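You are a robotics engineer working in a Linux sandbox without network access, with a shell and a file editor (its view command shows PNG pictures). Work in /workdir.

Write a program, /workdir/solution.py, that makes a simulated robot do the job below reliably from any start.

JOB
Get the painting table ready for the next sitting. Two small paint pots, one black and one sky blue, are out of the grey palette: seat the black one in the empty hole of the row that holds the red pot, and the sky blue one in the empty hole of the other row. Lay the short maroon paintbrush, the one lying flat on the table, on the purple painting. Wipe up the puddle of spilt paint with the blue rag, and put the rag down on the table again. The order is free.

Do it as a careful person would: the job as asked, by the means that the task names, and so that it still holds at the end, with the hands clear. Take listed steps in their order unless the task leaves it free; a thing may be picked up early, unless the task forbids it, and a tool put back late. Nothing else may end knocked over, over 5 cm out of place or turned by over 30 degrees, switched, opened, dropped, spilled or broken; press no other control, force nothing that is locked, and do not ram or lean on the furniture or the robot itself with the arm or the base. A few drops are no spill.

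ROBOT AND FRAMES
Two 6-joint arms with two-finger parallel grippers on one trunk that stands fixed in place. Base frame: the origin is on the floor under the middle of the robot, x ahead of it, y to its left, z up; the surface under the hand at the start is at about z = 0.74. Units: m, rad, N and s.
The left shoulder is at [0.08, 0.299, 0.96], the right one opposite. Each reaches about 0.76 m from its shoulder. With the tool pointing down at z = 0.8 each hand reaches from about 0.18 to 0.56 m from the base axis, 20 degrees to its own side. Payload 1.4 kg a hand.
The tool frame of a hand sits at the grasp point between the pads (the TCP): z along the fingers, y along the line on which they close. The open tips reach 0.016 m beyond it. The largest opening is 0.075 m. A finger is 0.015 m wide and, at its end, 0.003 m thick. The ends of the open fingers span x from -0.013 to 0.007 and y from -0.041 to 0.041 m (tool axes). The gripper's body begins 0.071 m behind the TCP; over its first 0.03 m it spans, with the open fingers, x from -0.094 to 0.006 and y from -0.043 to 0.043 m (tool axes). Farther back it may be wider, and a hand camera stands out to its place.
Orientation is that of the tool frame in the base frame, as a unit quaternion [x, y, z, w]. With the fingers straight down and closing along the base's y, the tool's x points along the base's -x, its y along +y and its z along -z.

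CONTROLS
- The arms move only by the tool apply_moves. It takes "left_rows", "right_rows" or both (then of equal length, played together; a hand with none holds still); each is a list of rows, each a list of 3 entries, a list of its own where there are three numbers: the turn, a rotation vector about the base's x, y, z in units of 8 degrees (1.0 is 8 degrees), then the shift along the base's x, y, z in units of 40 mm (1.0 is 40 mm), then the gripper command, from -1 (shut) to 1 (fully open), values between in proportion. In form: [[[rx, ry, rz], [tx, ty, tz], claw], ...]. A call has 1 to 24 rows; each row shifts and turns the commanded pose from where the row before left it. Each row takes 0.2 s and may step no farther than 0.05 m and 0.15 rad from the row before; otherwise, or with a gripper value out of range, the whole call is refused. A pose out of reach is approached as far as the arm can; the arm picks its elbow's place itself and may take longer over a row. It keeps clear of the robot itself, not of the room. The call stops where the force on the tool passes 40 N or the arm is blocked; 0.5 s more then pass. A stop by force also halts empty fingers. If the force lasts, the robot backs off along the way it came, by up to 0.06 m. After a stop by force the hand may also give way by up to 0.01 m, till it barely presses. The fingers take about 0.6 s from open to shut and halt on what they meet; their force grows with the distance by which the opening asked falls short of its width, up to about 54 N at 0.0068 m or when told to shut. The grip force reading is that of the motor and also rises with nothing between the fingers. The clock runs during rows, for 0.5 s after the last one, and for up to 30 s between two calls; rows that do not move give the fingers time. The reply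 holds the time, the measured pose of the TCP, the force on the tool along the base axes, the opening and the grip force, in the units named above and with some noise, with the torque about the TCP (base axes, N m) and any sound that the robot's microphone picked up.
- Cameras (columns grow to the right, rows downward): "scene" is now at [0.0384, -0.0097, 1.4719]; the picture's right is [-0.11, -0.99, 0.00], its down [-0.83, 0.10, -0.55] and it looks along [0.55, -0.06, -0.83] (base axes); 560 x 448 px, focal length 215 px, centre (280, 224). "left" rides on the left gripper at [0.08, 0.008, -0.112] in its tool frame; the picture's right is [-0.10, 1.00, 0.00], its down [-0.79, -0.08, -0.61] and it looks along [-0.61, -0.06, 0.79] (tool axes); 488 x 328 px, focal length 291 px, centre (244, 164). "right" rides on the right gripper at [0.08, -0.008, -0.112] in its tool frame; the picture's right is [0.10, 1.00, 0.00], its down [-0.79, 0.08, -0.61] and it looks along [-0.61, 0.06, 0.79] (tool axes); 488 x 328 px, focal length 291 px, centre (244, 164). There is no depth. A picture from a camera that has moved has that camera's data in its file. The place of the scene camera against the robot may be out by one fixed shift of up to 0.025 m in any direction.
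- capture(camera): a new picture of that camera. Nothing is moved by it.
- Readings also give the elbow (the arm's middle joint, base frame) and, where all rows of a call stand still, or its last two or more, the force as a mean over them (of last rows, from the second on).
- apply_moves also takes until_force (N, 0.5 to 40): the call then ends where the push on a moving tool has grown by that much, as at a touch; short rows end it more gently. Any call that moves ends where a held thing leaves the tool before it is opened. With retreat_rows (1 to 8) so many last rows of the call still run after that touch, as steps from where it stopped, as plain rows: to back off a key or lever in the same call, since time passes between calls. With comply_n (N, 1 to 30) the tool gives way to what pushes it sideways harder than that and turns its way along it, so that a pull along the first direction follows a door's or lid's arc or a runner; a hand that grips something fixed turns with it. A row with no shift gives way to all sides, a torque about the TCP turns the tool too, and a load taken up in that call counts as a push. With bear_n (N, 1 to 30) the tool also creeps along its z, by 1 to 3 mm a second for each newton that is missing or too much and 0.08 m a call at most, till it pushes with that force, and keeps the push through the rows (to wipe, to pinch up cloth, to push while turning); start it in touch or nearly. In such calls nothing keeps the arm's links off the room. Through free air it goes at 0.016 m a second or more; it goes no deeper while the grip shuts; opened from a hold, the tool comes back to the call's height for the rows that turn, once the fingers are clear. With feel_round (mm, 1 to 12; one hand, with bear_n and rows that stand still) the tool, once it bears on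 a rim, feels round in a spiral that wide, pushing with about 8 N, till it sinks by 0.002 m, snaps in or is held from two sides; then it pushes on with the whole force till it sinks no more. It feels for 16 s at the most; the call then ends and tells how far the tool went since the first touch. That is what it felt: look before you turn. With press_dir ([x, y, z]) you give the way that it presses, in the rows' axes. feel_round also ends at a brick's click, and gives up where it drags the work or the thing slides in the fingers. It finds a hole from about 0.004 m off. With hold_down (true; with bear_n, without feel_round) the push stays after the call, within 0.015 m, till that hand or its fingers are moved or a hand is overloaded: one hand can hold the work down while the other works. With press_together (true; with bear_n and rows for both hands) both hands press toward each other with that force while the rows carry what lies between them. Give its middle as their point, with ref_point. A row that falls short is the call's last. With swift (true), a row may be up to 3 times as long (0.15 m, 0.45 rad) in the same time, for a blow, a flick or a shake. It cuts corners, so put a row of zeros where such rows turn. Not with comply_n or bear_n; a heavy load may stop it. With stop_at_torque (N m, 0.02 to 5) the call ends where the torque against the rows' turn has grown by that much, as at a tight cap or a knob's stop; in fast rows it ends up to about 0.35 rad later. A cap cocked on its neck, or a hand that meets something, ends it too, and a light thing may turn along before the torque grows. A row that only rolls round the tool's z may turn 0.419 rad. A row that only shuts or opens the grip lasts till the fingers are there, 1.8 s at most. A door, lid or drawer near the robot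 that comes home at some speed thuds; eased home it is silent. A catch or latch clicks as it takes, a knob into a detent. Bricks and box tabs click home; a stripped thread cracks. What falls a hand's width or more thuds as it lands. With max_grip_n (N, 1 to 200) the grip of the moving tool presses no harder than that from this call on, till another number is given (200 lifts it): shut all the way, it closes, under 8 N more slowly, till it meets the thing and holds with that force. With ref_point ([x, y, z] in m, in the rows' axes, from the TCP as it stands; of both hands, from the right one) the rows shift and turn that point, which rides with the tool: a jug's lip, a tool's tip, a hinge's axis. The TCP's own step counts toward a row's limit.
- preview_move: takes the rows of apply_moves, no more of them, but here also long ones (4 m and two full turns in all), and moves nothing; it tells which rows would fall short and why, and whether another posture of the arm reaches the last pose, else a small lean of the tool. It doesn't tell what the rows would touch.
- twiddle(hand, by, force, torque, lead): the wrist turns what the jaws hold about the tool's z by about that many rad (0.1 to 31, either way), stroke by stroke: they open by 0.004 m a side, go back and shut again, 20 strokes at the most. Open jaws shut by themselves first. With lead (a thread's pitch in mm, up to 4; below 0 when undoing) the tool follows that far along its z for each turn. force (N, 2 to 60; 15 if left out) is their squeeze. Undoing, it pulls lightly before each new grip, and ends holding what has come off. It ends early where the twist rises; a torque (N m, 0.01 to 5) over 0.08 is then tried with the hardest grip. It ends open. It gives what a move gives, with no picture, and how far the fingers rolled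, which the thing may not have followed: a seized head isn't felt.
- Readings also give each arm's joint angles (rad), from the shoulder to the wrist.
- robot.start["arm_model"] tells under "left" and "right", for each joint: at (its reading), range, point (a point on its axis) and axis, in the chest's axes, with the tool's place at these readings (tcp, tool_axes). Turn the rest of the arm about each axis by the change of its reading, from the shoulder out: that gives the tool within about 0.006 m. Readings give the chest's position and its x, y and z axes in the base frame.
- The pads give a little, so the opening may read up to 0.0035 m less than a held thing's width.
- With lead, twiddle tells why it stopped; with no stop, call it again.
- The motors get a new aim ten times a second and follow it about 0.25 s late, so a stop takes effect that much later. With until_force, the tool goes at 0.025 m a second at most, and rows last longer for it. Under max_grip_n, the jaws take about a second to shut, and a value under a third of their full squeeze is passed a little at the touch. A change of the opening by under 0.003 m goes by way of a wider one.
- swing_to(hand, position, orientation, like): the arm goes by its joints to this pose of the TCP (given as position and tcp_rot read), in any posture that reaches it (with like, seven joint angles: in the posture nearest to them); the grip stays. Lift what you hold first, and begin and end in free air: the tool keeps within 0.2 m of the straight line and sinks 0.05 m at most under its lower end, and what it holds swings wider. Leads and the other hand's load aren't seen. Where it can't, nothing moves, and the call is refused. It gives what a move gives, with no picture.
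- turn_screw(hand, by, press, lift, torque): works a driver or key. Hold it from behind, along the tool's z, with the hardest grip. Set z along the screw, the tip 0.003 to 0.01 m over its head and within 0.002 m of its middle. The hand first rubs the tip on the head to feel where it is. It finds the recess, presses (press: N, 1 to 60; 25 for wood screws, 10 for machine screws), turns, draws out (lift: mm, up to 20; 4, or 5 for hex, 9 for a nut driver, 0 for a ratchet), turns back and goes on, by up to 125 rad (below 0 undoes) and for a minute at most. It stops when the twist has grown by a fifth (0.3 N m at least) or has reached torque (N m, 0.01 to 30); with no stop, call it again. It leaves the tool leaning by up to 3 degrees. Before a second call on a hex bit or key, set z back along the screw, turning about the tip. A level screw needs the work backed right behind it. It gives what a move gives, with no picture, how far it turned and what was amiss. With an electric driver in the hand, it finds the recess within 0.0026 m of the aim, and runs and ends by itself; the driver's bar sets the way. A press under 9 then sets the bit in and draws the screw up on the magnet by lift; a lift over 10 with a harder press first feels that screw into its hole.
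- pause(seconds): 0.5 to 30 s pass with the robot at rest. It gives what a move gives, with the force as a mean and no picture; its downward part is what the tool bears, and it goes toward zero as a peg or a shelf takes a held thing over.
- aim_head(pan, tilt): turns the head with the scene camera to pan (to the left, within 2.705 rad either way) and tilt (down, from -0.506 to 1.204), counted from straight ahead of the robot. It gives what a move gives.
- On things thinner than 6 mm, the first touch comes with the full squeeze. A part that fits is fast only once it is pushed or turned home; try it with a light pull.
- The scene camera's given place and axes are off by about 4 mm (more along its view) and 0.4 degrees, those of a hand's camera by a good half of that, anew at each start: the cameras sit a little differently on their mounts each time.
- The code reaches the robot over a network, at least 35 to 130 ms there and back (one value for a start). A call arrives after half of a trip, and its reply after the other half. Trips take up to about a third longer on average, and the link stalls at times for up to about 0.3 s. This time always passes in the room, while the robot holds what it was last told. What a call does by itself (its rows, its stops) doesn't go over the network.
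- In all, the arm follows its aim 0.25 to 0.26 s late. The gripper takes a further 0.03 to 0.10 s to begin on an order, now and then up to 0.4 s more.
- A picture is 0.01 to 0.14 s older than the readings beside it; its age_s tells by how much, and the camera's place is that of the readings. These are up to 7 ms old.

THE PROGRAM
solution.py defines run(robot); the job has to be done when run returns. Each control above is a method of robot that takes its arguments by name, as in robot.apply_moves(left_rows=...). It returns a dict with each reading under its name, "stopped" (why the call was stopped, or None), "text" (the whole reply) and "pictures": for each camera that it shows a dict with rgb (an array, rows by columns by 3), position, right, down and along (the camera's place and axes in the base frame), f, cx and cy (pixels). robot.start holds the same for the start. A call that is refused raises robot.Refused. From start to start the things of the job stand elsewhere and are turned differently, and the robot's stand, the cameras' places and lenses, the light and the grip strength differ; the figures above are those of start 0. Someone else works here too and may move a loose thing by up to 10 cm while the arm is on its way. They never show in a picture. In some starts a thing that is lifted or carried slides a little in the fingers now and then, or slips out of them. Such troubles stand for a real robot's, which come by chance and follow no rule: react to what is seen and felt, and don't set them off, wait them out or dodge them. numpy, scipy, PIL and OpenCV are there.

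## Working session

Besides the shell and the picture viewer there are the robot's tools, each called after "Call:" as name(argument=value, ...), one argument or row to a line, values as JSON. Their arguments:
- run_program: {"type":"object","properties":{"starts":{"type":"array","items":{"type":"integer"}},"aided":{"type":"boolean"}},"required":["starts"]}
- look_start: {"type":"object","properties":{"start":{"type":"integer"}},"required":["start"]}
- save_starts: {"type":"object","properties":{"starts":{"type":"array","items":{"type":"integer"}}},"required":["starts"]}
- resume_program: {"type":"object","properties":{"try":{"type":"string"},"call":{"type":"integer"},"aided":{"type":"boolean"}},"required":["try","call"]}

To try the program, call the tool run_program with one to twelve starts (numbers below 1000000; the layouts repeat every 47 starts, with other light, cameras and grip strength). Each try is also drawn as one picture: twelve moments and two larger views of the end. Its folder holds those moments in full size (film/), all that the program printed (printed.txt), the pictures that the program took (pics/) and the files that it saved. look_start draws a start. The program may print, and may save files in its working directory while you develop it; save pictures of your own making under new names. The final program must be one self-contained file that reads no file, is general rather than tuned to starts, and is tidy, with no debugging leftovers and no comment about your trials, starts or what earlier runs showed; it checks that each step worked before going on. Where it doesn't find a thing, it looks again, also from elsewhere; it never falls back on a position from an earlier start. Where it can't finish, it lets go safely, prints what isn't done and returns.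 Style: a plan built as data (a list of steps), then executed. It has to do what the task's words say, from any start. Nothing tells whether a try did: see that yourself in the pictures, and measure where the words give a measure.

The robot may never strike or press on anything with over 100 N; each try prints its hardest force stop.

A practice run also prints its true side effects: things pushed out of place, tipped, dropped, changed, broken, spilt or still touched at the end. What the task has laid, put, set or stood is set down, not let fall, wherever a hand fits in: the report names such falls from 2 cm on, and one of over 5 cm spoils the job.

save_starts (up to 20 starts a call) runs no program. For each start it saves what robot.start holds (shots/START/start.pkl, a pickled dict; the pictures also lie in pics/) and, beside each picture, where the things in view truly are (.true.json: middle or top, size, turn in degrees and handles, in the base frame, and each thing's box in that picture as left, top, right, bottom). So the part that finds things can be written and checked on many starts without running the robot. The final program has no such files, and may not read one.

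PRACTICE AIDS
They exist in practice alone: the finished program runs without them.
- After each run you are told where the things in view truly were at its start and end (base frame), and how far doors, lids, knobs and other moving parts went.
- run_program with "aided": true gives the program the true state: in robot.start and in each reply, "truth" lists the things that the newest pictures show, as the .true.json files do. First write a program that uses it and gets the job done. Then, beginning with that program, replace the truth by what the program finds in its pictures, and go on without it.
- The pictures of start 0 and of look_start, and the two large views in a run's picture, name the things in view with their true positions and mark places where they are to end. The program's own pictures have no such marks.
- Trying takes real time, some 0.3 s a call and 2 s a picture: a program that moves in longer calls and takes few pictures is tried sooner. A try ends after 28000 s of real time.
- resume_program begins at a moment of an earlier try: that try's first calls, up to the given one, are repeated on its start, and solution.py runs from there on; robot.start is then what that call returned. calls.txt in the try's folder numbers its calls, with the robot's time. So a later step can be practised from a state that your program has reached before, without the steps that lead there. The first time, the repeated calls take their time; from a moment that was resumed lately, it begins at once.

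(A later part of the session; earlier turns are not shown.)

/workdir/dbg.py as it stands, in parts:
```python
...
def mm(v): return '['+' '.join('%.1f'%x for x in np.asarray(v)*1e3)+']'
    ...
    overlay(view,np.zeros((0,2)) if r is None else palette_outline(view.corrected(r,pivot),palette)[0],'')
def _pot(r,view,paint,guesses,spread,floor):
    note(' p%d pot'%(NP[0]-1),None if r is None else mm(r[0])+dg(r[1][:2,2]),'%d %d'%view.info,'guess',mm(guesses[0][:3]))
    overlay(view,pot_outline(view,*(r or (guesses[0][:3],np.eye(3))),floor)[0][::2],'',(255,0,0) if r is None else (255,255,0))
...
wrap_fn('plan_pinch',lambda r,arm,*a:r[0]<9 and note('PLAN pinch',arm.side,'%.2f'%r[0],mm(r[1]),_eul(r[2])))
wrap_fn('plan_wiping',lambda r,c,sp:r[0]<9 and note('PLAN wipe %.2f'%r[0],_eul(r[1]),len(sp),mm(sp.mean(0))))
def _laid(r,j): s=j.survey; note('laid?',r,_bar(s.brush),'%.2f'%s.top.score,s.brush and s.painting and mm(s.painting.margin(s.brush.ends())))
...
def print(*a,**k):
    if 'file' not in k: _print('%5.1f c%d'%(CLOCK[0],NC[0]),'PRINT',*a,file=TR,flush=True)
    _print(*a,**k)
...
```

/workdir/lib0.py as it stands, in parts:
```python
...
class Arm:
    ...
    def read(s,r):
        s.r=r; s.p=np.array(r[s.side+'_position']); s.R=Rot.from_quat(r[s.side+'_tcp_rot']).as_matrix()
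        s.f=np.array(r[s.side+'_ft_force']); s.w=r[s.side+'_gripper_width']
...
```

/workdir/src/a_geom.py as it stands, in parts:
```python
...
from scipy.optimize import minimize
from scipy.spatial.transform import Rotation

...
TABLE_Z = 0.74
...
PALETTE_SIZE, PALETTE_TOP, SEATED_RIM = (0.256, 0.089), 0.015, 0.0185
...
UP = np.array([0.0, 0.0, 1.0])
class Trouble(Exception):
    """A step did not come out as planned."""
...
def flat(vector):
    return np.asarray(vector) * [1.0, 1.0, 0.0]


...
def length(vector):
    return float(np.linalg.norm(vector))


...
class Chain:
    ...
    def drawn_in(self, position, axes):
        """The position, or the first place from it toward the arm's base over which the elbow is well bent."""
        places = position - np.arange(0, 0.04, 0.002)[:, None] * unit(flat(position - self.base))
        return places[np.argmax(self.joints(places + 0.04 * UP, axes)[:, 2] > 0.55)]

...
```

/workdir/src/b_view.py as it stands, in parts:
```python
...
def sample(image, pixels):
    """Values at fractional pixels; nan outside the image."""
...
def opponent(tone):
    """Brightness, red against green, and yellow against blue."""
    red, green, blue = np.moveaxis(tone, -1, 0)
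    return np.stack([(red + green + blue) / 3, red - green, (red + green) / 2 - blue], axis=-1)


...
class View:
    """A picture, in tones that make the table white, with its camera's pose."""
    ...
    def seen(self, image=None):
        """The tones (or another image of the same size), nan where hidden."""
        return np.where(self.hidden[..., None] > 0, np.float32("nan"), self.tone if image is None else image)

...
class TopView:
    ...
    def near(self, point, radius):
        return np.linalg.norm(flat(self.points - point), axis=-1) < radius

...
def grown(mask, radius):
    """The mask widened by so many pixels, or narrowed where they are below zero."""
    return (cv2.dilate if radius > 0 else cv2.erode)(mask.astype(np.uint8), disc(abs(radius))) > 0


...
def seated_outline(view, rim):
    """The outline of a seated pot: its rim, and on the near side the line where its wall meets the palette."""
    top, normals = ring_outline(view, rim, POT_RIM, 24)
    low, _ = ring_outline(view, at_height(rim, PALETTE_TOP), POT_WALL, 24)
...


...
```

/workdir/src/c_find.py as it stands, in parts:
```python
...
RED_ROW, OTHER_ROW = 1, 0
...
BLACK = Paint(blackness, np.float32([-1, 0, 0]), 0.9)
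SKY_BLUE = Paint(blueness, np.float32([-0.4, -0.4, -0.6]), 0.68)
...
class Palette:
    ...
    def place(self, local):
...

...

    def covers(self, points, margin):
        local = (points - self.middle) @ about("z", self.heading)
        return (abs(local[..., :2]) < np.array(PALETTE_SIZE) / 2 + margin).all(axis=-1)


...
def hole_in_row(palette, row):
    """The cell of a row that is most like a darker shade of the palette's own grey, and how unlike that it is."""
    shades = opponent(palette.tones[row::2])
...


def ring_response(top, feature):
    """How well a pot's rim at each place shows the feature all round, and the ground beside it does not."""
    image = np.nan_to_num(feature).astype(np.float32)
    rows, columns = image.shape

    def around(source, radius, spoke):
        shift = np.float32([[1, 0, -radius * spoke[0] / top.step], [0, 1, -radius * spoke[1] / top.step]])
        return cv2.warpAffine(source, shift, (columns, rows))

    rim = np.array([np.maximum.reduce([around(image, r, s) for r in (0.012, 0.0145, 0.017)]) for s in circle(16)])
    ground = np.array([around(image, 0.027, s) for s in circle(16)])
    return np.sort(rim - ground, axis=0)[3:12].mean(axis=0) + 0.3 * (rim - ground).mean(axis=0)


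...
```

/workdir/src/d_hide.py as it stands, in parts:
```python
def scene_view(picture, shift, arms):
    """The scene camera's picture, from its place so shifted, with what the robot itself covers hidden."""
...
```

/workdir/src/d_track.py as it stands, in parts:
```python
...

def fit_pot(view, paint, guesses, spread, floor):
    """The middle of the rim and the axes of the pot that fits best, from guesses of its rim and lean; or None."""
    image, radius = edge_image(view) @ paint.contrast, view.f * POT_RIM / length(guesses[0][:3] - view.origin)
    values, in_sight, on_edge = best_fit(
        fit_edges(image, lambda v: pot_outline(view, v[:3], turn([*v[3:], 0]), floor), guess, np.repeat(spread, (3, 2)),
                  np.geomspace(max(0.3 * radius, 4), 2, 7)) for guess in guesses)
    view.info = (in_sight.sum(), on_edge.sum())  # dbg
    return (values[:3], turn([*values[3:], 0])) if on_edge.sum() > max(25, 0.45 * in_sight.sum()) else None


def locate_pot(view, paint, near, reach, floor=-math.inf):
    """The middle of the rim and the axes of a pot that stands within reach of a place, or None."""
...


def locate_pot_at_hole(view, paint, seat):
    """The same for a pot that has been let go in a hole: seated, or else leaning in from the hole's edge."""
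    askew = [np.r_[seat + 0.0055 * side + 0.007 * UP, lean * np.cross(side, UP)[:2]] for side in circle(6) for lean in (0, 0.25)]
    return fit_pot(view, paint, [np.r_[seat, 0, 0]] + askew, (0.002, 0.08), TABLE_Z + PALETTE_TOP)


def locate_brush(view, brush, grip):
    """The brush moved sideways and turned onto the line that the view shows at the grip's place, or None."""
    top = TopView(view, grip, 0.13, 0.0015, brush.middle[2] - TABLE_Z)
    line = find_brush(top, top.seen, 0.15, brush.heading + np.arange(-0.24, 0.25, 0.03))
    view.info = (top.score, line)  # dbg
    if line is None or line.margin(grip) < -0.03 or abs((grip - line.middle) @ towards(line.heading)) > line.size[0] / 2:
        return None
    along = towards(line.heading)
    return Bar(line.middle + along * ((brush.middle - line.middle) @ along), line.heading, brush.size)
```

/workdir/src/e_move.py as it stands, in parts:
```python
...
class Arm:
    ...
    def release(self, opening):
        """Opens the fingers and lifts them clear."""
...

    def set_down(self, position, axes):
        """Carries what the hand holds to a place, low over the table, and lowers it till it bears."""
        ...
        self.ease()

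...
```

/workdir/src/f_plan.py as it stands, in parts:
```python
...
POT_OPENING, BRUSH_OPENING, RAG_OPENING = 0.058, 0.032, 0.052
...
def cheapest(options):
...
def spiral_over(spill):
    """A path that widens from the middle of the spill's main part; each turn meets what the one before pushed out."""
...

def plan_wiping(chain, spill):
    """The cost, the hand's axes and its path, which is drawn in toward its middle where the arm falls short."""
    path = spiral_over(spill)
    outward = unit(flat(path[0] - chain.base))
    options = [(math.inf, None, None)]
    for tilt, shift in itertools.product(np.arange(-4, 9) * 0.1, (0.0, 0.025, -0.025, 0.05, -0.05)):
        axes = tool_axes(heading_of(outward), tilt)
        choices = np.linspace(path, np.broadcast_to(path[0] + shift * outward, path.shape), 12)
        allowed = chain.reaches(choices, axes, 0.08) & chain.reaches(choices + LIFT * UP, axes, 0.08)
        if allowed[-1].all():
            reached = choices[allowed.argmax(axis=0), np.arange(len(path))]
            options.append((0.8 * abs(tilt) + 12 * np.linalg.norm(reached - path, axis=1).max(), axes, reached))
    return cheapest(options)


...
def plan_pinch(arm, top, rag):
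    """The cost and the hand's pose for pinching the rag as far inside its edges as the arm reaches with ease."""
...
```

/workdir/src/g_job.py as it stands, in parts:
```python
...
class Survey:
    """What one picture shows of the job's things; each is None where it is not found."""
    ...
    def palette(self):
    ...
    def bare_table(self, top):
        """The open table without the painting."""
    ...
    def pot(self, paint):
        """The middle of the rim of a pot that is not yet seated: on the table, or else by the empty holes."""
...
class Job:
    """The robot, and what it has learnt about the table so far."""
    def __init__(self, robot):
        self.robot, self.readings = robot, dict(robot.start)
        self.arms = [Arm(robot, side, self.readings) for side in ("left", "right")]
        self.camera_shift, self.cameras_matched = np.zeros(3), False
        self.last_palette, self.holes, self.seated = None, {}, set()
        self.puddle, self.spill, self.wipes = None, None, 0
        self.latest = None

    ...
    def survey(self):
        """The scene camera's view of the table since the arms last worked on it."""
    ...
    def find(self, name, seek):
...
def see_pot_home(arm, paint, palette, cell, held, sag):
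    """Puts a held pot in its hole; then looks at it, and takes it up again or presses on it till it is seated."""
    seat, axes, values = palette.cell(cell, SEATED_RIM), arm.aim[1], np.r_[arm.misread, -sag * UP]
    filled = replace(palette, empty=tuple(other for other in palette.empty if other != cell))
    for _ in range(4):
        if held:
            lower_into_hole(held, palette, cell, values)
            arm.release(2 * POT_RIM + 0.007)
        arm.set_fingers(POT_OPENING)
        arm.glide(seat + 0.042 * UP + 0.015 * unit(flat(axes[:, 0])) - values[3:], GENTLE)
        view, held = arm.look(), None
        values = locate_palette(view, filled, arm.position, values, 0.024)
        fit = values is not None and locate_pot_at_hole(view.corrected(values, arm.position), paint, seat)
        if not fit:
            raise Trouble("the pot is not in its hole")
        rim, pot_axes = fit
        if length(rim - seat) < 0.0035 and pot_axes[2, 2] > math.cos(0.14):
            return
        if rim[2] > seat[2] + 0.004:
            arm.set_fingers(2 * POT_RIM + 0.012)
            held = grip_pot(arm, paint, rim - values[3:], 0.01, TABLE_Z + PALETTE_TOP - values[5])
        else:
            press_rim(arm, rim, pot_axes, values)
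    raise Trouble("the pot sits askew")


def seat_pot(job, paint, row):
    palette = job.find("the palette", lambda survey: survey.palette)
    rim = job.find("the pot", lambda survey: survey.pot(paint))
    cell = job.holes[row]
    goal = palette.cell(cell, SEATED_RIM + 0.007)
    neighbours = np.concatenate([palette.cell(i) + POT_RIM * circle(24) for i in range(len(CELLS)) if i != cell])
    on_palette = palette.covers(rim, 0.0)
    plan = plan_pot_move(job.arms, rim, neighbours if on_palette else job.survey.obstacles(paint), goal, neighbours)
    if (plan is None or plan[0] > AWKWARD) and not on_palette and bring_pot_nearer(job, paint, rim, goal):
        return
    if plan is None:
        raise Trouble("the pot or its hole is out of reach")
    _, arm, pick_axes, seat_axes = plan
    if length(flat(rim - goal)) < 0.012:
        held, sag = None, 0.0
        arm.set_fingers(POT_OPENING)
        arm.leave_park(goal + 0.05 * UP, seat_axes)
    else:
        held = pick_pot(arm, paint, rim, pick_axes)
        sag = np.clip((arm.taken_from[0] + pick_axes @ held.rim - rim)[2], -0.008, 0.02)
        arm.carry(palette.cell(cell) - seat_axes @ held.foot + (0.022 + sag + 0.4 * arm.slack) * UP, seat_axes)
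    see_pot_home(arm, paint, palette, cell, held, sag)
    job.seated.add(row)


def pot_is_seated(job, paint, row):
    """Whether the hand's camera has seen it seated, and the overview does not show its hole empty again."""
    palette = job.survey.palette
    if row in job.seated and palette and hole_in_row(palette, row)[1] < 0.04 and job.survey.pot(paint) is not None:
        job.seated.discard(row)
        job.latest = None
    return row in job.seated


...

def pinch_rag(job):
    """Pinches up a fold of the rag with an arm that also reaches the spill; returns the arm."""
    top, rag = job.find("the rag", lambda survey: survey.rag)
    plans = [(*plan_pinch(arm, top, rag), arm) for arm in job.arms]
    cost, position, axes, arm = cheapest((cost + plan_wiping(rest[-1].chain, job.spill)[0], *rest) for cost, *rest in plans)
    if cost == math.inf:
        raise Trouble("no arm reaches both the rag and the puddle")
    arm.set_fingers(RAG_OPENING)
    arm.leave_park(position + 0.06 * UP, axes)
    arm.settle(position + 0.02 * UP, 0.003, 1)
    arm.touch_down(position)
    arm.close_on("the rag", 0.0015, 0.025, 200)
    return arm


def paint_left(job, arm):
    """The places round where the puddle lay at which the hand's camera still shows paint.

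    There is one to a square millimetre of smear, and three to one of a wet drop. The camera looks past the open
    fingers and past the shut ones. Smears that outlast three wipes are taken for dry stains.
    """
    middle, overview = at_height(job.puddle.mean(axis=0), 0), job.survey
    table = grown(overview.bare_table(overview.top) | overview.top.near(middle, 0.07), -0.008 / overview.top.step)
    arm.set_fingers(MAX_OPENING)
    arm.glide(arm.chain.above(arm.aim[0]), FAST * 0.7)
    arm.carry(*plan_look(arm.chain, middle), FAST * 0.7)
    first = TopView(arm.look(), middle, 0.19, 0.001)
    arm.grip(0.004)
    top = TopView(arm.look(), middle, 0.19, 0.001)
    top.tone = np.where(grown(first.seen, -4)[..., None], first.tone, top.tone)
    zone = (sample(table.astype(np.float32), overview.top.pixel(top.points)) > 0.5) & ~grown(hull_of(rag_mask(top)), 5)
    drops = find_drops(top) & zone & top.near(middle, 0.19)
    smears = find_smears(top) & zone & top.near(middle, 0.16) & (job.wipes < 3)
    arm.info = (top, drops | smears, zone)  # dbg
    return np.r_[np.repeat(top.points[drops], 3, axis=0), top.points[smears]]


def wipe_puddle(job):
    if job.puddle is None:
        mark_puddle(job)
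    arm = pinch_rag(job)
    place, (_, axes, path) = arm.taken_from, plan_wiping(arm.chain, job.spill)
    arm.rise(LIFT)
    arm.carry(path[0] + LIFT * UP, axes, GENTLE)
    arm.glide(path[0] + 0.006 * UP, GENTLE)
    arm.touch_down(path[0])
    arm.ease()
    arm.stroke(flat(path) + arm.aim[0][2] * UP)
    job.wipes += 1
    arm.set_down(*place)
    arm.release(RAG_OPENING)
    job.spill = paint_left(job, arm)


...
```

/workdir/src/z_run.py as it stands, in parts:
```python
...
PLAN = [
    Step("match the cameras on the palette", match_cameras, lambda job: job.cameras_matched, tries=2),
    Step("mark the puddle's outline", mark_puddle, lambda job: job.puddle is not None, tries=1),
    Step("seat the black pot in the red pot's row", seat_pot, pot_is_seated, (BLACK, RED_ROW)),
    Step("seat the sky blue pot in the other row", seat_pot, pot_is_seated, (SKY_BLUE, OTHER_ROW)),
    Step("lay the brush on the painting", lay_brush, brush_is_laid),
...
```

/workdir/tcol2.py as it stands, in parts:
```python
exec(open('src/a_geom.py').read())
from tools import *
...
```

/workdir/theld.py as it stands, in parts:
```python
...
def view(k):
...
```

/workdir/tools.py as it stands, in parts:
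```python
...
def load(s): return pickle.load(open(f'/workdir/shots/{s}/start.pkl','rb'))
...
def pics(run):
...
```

View /workdir/tmp/a.png

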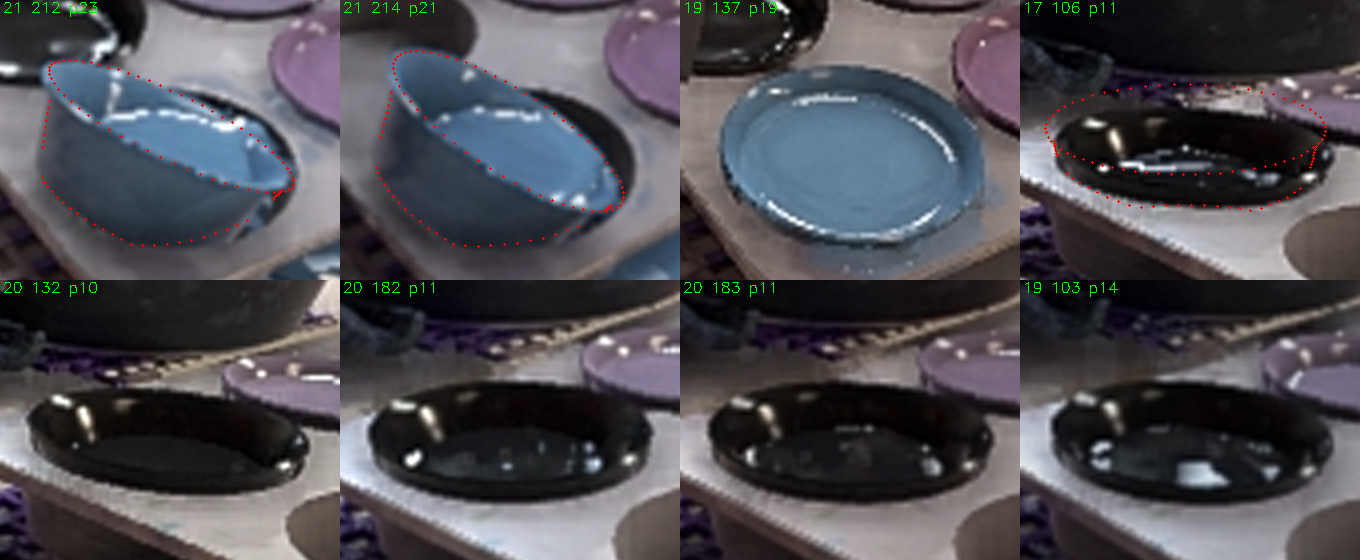

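```bash
cd /workdir && for s in 196 201 203 205 208 211 213; do echo "== $s"; awk '/DROP/{p=1} /NOW \(|laid\?/{p=0} p' runs/021_start$s/trace.txt | grep -v "held\|settle\|NOW\|palette\|staged\|grip.* 0.0[4-9]" | cut -c1-130 | awk '/brush|pinch|wipe/{exit} 1' | head -14; done; grep -n "hole_in_row\|unlike" src/*.py | cut -c1-120; grep shift runs/021_start21[024]/trace.txt; sed -n '82,87p' runs/021_start212/calls.txt;  sed -n '104,109p' runs/021_start214/calls.txt; sed -n '88,93p' runs/021_start210/calls.txt
```

```text
== 196
116.0 c53 DROP at [545.6 360.8 804.1]
128.9 c64 PLAN pot [539.3 357.2 763.5] [543.9 358.2 765.5] 1.13 left h0.12 t0.14 l0.00 h0.72 t0.14 l0.00
142.8 c69  p14 pot [543.6 358.5 757.5][-0.3 -0.5] 104 93 guess [543.9 358.2 758.5]
182.2 c89 DROP at [488.1 302.8 798.6]
194.6 c100 PLAN pot [485.0 297.0 753.5] [542.2 317.0 765.5] 0.81 left h-0.01 t0.14 l0.00 h-0.76 t0.14 l0.00
210.4 c104  p22 pot [479.9 298.2 752.0][2.1 1.5] 104 82 guess [485.0 297.0 753.5]
214.0 c108  p23 pot [482.9 300.3 752.3][3.1 2.1] 104 77 guess [479.9 298.2 752.0]
215.6 c110  p24 pot [483.8 301.2 752.7][3.4 2.0] 104 68 guess [482.9 300.3 752.3]
218.7 c111 grip left 0.000 -> 0.0363 16.8 [480.6 300.1 758.7]
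232.8 c122 touch [538.3 322.2 771.7] err [-0.9 0.6 -0.9] lag [-1.2 -0.4 4.8] f 3.3
239.0 c128  p29 pot [542.4 316.7 757.7][-0.4 1.2] 104 86 guess [542.2 317.0 758.5]
291.3 c151 DROP at [572.3 26.7 804.5]
292.7 c152 grip right 0.016 -> 0.0159 0.0 [572.7 26.3 804.5]
294.3 c154 grip right 0.028 -> 0.028 0.0 [572.8 26.4 804.5]
== 201
146.6 c77 DROP at [570.5 -113.0 818.0]
159.4 c88 PLAN pot [566.6 -114.1 763.5] [569.1 -114.9 765.5] 1.49 right h-0.05 t0.35 l0.00 h0.05 t0.35 l0.00
173.3 c93  p20 pot [562.3 -116.0 763.4][0.8 -0.9] 104 77 guess [569.1 -114.9 758.5]
173.3 c94  p21 pot [577.0 -112.3 760.8][-4.5 -1.7] 104 73 guess [569.3 -113.3 765.2]
178.6 c98  p22 pot [574.8 -115.1 761.5][-3.1 -0.9] 104 77 guess [577.0 -112.3 760.8]
180.8 c101  p23 pot [575.7 -116.1 759.9][-3.8 -0.5] 98 66 guess [574.8 -115.1 761.5]
182.7 c104  p24 pot [575.6 -116.9 759.8][-3.6 -0.5] 98 66 guess [575.7 -116.1 759.9]
184.7 c107  p25 pot [576.2 -117.9 759.6][-4.1 -0.5] 99 68 guess [575.6 -116.9 759.8]
186.8 c110  p26 pot [575.4 -118.7 760.4][-3.5 -0.8] 98 65 guess [576.2 -117.9 759.6]
186.8 c110 PRINT seat the sky blue pot in the other row: the fingers do not get round the pot
198.8 c119 PLAN pot [567.1 -116.3 763.5] [570.0 -113.6 765.5] 1.44 right h-0.05 t0.42 l0.00 h-0.05 t0.42 l0.00
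212.7 c124  p28 pot [568.3 -113.7 759.7][0.5 -0.2] 104 75 guess [570.0 -113.6 758.5]
== 203
155.5 c83 DROP at [559.5 -111.0 815.1]
167.6 c93 PLAN pot [567.2 -113.3 763.5] [568.8 -115.3 765.5] 1.55 right h-0.05 t0.35 l0.00 h0.05 t0.35 l0.00
182.1 c98  p23 pot [568.2 -115.3 757.9][-3.4 -1.7] 104 78 guess [568.8 -115.3 758.5]
226.0 c121 DROP at [417.2 -291.7 796.5]
227.5 c122 grip right 0.015 -> 0.0154 0.1 [417.4 -291.7 796.3]
229.1 c124 grip right 0.027 -> 0.0271 0.2 [417.4 -291.8 796.3]
341.7 c186 DROP at [538.4 112.4 773.6]
343.2 c187 grip left 0.013 -> 0.0127 1.0 [534.5 115.4 770.0]
344.8 c189 grip left 0.025 -> 0.025 0.1 [532.0 117.2 769.2]
== 205
149.3 c74 DROP at [544.7 319.3 810.2]
162.0 c85 PLAN pot [535.5 314.6 763.5] [539.3 317.7 765.5] 1.19 left h0.73 t0.14 l0.00 h-0.76 t0.14 l0.00
176.7 c90  p20 pot [538.4 318.4 759.4][-0.4 0.4] 104 100 guess [539.3 317.7 758.5]
219.7 c112 DROP at [422.4 7.3 795.7]
221.5 c113 grip left 0.015 -> 0.015 0.1 [422.9 6.7 796.9]
223.3 c115 grip left 0.027 -> 0.0268 0.0 [423.1 7.0 796.9]
350.2 c182 DROP at [386.1 434.4 759.3]
351.8 c183 grip left 0.016 -> 0.0154 0.4 [386.3 434.7 759.4]
353.4 c185 grip left 0.027 -> 0.0279 0.0 [386.9 435.1 759.4]
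== 208
 64.4 c34 DROP at [553.8 -132.1 803.2]
 76.8 c45 PLAN pot [563.4 -132.5 763.5] [567.3 -131.7 765.5] 1.38 right h0.02 t0.35 l0.00 h-0.08 t0.35 l0.00
 91.5 c50  p12 pot [566.7 -131.8 757.8][-2.9 -0.9] 104 84 guess [567.3 -131.7 758.5]
== 211
 59.0 c31 DROP at [540.3 408.3 805.6]
 70.9 c42 PLAN pot [543.5 408.3 763.5] [542.3 412.1 765.5] 0.99 left h-0.08 t0.21 l0.00 h0.73 t0.21 l0.00
 85.0 c47  p9 pot [542.9 412.9 757.3][-0.1 -0.1] 104 86 guess [542.3 412.1 758.5]
127.6 c70 DROP at [541.3 365.4 805.8]
139.7 c81 PLAN pot [538.8 364.5 763.5] [542.0 367.0 765.5] 1.12 left h0.73 t0.14 l0.00 h0.74 t0.14 l0.00
154.3 c86  p19 pot [541.4 366.1 758.2][-1.3 -1.4] 104 87 guess [542.0 367.0 758.5]
== 213
 63.7 c32 DROP at [569.4 -124.3 809.6]
 76.2 c43 PLAN pot [563.3 -125.0 763.5] [562.0 -124.2 765.5] 1.29 right h0.73 t0.35 l0.00 h-0.06 t0.35 l0.00
 91.8 c48  p9 pot [561.5 -124.3 757.6][-3.0 -0.7] 104 89 guess [562.0 -124.2 758.5]
135.1 c72 DROP at [525.9 -140.7 809.8]
147.5 c83 PLAN pot [523.8 -138.9 763.5] [530.6 -153.3 765.5] 0.86 right h0.13 t0.21 l0.00 h0.00 t0.21 l0.00
160.4 c87  p18 pot [520.6 -143.4 772.6][0.4 0.5] 104 70 guess [523.8 -138.9 763.5]
163.6 c91  p19 pot [521.6 -143.0 771.9][1.0 0.5] 104 76 guess [520.6 -143.4 772.6]
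165.2 c93  p20 pot [522.9 -142.3 770.6][0.2 0.1] 104 74 guess [521.6 -143.0 771.9]
168.3 c94 grip right 0.000 -> 0.0371 15.8 [519.9 -145.1 776.2]
187.1 c110 touch [534.8 -156.7 775.0] err [0.1 -0.2 -1.3] lag [-1.9 1.4 5.2] f 0.8
193.7 c116  p27 pot [529.3 -153.4 758.5][-1.1 -1.4] 104 91 guess [530.6 -153.3 758.5]
src/c_find.py:128:def hole_in_row(palette, row):
src/c_find.py:129:    """The cell of a row that is most like a darker shade of the palette's own grey, and how unlike th
src/c_find.py:131:    unlike = np.linalg.norm((shades - shades.clip([0.38, 0, 0], [0.72, 0.02, 0.03])) * [1, 1, 1.5], ax
src/c_find.py:132:    palette.unlike = unlike  # dbg
src/c_find.py:133:    return 2 * int(np.argmin(unlike)) + row, unlike.min()
src/g_job.py:20:            job.holes = job.holes or {row: hole_in_row(palette, row)[0] for row in (RED_ROW, OTHER_ROW)}
src/g_job.py:329:    if row in job.seated and palette and hole_in_row(palette, row)[1] < 0.04 and job.survey.pot(paint) 
runs/021_start210/trace.txt: 23.1 c10 shift [-3.2 1.3 8.6]
runs/021_start212/trace.txt: 21.4 c10 shift [-21.6 -5.5 3.5]
runs/021_start214/trace.txt: 22.7 c10 shift [-17.3 4.7 7.5]
82 139.0 s apply_moves
83 142.4 s apply_moves
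84 144.8 s apply_moves
85 145.9 s aim_head
86 146.0 s capture
87 150.2 s preview_move
104 195.5 s apply_moves
105 198.9 s apply_moves
106 201.3 s apply_moves
107 202.3 s aim_head
108 202.3 s capture
109 207.4 s preview_move
88 163.0 s apply_moves
89 166.6 s apply_moves
90 169.0 s apply_moves
91 170.1 s aim_head
92 170.2 s capture
93 178.1 s preview_move
```

```bash
cd /workdir && python - <<'E'
def sub(f,a,b):
    s=open(f).read(); assert s.count(a)==1,(f,a,s.count(a)); open(f,'w').write(s.replace(a,b))
s=open('src/c_find.py').read(); i=s.index('def hole_in_row'); j=s.index('def ring_response'); open('src/c_find.py','w').write(s[:i]+s[j:])
sub('src/c_find.py','''    def covers(self, points, margin):''','''    def fullness(self):
        """How unlike each cell is to a hole, which is a darker shade of the palette's own grey."""
        shades = opponent(self.tones)
        return np.linalg.norm((shades - shades.clip([0.38, 0, 0], [0.72, 0.02, 0.03])) * [1, 1, 1.5], axis=1)

    def hole_in(self, row):
        return 2 * int(np.argmin(self.fullness()[row::2])) + row

    def covers(self, points, margin):''')
G='src/g_job.py'
sub(G,'hole_in_row(palette, row)[0] for','palette.hole_in(row) for')
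sub(G,'hole_in_row(palette, row)[1] < 0.04 and job.survey.pot(paint) is not None:','palette.fullness()[job.holes[row]] < 0.05 and job.survey.pot(paint) is not None:')
sub(G,'''    on_palette = palette.covers(rim, 0.0)
''','''    in_hole = length(flat(rim - goal)) < (0.04 if palette.fullness()[cell] > 0.12 else 0.012)
    rim = goal if in_hole else rim
    on_palette = palette.covers(rim, 0.0)
''')
sub(G,'''    if length(flat(rim - goal)) < 0.012:
        held, sag''','''    if in_hole:
        held, sag''')
sub(G,'''        if rim[2] > seat[2] + 0.004:
''','''        if rim[2] > seat[2] + 0.004 and pot_axes[2, 2] > math.cos(0.4):
''')
T='src/d_track.py'
s=open(T).read(); i=s.index('def locate_pot_at_hole'); j=s.index('def locate_brush')
open(T,'w').write(s[:i]+'''def locate_pot_at_hole(view, paint, seat):
    """The same for a pot that has been let go at a hole: tipped in it, seated, leaning in or standing on its edge.

    It is taken for tipped only where its colour shows beyond the outline that it would have if seated.
    """
    floor, (pixels, normals) = TABLE_Z + PALETTE_TOP, seated_outline(view, seat)
    beyond = pixels + normals * np.array([0.001, 0.002, 0.003])[:, None, None] * view.f / length(seat - view.origin)
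    sticks_out = (paint.likeness(sample(view.seen(), beyond)) > 0.95).all(axis=0).any()
    tipped = [np.r_[seat + 0.003 * UP, 0.65 * side[:2]] for side in circle(8)]
    askew = [np.r_[seat + 0.0055 * side + 0.007 * UP, lean * np.cross(side, UP)[:2]]
             for side in circle(6) for lean in (0, 0.25)]
    return (sticks_out and fit_pot(view, paint, tipped, (0.002, 0.1), floor, 0.55)
            or fit_pot(view, paint, [np.r_[seat, 0, 0]] + askew, (0.002, 0.08), floor)
            or locate_pot(view, paint, seat + 0.01 * UP, 0.04, floor))


'''+s[j:])
sub(T,'def fit_pot(view, paint, guesses, spread, floor):','def fit_pot(view, paint, guesses, spread, floor, share=0.45):')
sub(T,'max(25, 0.45 * in_sight.sum())','max(25, share * in_sight.sum())')
sub('dbg.py','def _pot(r,view,paint,guesses,spread,floor):','def _pot(r,view,paint,guesses,spread,floor,*a):')

# the wiping
sub('src/f_plan.py','''def plan_wiping(chain, spill):
    """The cost, the hand's axes and its path, which is drawn in toward its middle where the arm falls short."""
    path = spiral_over(spill)
''','''def kept_inside(top, path, margin):
    """The path with each point at the nearest place that is so far inside the table's edges."""
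    inner = flat(top.points[grown(top.table, -margin / top.step)])
    gaps, nearest = KDTree(inner).query(flat(path))
    return np.where(gaps[:, None] > top.step, inner[nearest] + path * UP, path)


def plan_wiping(chain, path):
    """The cost, the hand's axes and its path, which is drawn in toward its middle where the arm falls short."""
''')
sub('src/a_geom.py','from scipy.spatial.transform','from scipy.spatial import KDTree\nfrom scipy.spatial.transform')
sub(G,'''def pinch_rag(job):
    """Pinches up a fold of the rag with an arm that also reaches the spill; returns the arm."""
    top, rag = job.find("the rag", lambda survey: survey.rag)
    plans = [(*plan_pinch(arm, top, rag), arm) for arm in job.arms]
    cost, position, axes, arm = cheapest((cost + plan_wiping(rest[-1].chain, job.spill)[0], *rest) for cost, *rest in plans)
    if cost == math.inf:
        raise Trouble("no arm reaches both the rag and the puddle")
''','''def pinch_rag(job, path):
    """Pinches up a fold of the rag with an arm that can also wipe along the path; returns the arm."""
    rag = job.find("the rag", lambda survey: survey.rag)
    job.first_rag = job.first_rag or rag
    plans = [(*plan_pinch(arm, *rag), arm) for arm in job.arms]
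    cost, position, axes, arm = cheapest((cost + plan_wiping(arm.chain, path)[0], position, axes, arm)
                                         for cost, position, axes, arm in plans)
    if cost == math.inf:
        raise Trouble("no arm reaches both the rag and the puddle")
''')
sub(G,'''    arm = pinch_rag(job)
    place, (_, axes, path) = arm.taken_from, plan_wiping(arm.chain, job.spill)
''','''    path = kept_inside(job.survey.top, spiral_over(job.spill), 0.085)
    arm = pinch_rag(job, path)
    _, axes, path = plan_wiping(arm.chain, path)
''')
sub(G,'''    arm.set_down(*place)
    arm.release(RAG_OPENING)
''','''    arm.set_down(*place_for_rag(job, arm))
    arm.release(RAG_OPENING)
''')
sub(G,'''def paint_left(job, arm):''','''def place_for_rag(job, arm):
    """The hand's pose for putting the rag back where it lay at first, clear of the wiped place."""
    cost, position, axes = plan_pinch(arm, *job.first_rag)
    if cost == math.inf:
        return arm.taken_from
    return flat(arm.chain.drawn_in(position, axes)) + arm.taken_from[0][2] * UP, axes


def paint_left(job, arm):''')
sub(G,'''        self.puddle, self.spill, self.wipes = None, None, 0
''','''        self.puddle, self.spill, self.first_rag, self.wipes = None, None, None, 0
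''')
sub(G,'''    table = grown(overview.bare_table(overview.top) | overview.top.near(middle, 0.07), -0.008 / overview.top.step)
''','''    table = grown(overview.bare_table(overview.top) | overview.top.near(middle, 0.07), -0.008 / overview.top.step)
    table &= grown(overview.top.table, -0.04 / overview.top.step)
''')
sub('dbg.py',"len(sp),mm(sp.mean(0))","len(sp),mm(sp[0])")
E
cat > th4.py <<'E'
exec(open('hset.py').read().split('def one')[0])
R=pickle.load(open('tmp/hset.pkl','rb'))
def one(x):
    name,d,seat,black=x; v=View.__new__(View); v.__dict__.update(d)
    f=locate_pot_at_hole(v,BLACK if black else SKY_BLUE,seat)
    if not f or not(length(f[0]-seat)<.0035 and f[1][2,2]>math.cos(.14)): return name,f and (f[0]-seat,f[1][:,2])
np.set_printoptions(precision=3,suppress=True)
for o in Pool(8).map(one,R):
    if o: print(o)
E
python th4.py
cat > resume2.py <<'E'

# resume support: state from an earlier run's log
import sys; sys.path.insert(0,'/workdir'); import tools
_init=Job.__init__
def _job(self,robot):
    RUN,SEATED=min(((abs(float(open(f'/workdir/runs/{r}/calls.txt').read().split('\n')[c-1].split()[1])-robot.start['clock']),r,s) for r,c,s in CASES))[1:]
    SHIFT=np.array(re.search(r'shift \[(.*)\]',open(f'/workdir/runs/{RUN}/trace.txt').read())[1].split(),float)
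    st=tools.load(int(RUN.split('start')[1].split('_')[0])%47); s0=dict(robot.start); robot.start={**st,**s0}
    _init(self,robot); self.camera_shift=SHIFT/1e3; self.cameras_matched=True
    P=[x for x in tools.pics('/workdir/runs/'+RUN) if x[1]=='scene']; keep=dict(self.readings); self.readings.update(P[1][3])
    sv=Survey(self,scene_view(P[1][2],self.camera_shift,self.arms)); sv.palette; self.puddle=self.spill=sv.puddle; self.first_rag=sv.rag; self.seated=set(SEATED); self.readings.update(keep)
    for a in self.arms: a.parked=True
Job.__init__=_job
E
cat > case.py <<'E'
CASES=[('021_start212',84,[RED_ROW]),('021_start214',106,[RED_ROW]),('021_start210',90,[RED_ROW])]
PLAN[:]=[PLAN[3]]
E
./mk.sh dbg.py resume2.py case.py
```

```text
('017_start142 p14', (array([-0.   ,  0.003,  0.008]), array([-0.052, -0.232,  0.971])))
('021_start194 p11', (array([0.   , 0.002, 0.004]), array([-0.039, -0.057,  0.998])))
('021_start212 p23', (array([-0.001,  0.   ,  0.004]), array([ 0.382, -0.316,  0.868])))
('021_start214 p21', (array([-0.002,  0.   ,  0.004]), array([ 0.322, -0.472,  0.821])))
```

```bash
cd /workdir; ls; cat mk.sh; cat resume2.py; cat case.py; wc -l src/*.py solution.py
```

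```text
__pycache__
case.py
dbg.py
dset.py
e1.py
e2.py
e3.py
e4.py
e5.py
e6.py
endc.py
endv.py
hset.py
inject.py
kin.py
lib0.py
lib1.py
mk.sh
only.py
ov.py
pics
resume.py
resume2.py
runs
shots
solution.py
src
src_old1
src_old2
src_old3
src_old4
start0
t.py
tcol.py
tcol2.py
tfing.py
th2.py
th3.py
th4.py
theld.py
theld2.py
thole.py
tmount.py
tmp
tools.py
tpaint.py
tpal.py
tpal2.py
tpal3.py
tpal4.py
tplan.py
tplan2.py
tpot.py
tpot2.py
tpot3.py
trace.txt
trag.py
tscene.py
tshape.py
tsmear.py
#!/bin/sh
cd /workdir
if [ $# = 0 ]; then cat src/*.py | grep -v '# dbg$' > solution.py; else cat src/*.py "$@" > solution.py; fi
python -m py_compile solution.py

# resume support: state from an earlier run's log
import sys; sys.path.insert(0,'/workdir'); import tools
_init=Job.__init__
def _job(self,robot):
    RUN,SEATED=min(((abs(float(open(f'/workdir/runs/{r}/calls.txt').read().split('\n')[c-1].split()[1])-robot.start['clock']),r,s) for r,c,s in CASES))[1:]
    SHIFT=np.array(re.search(r'shift \[(.*)\]',open(f'/workdir/runs/{RUN}/trace.txt').read())[1].split(),float)
    st=tools.load(int(RUN.split('start')[1].split('_')[0])%47); s0=dict(robot.start); robot.start={**st,**s0}
    _init(self,robot); self.camera_shift=SHIFT/1e3; self.cameras_matched=True
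    P=[x for x in tools.pics('/workdir/runs/'+RUN) if x[1]=='scene']; keep=dict(self.readings); self.readings.update(P[1][3])
    sv=Survey(self,scene_view(P[1][2],self.camera_shift,self.arms)); sv.palette; self.puddle=self.spill=sv.puddle; self.first_rag=sv.rag; self.seated=set(SEATED); self.readings.update(keep)
    for a in self.arms: a.parked=True
Job.__init__=_job
CASES=[('021_start212',84,[RED_ROW]),('021_start214',106,[RED_ROW]),('021_start210',90,[RED_ROW])]
PLAN[:]=[PLAN[3]]
   180 src/a_geom.py
   223 src/b_view.py
   271 src/c_find.py
    48 src/d_hide.py
    97 src/d_track.py
   199 src/e_move.py
   172 src/f_plan.py
   475 src/g_job.py
    55 src/z_run.py
  1813 solution.py
  3533 total
```

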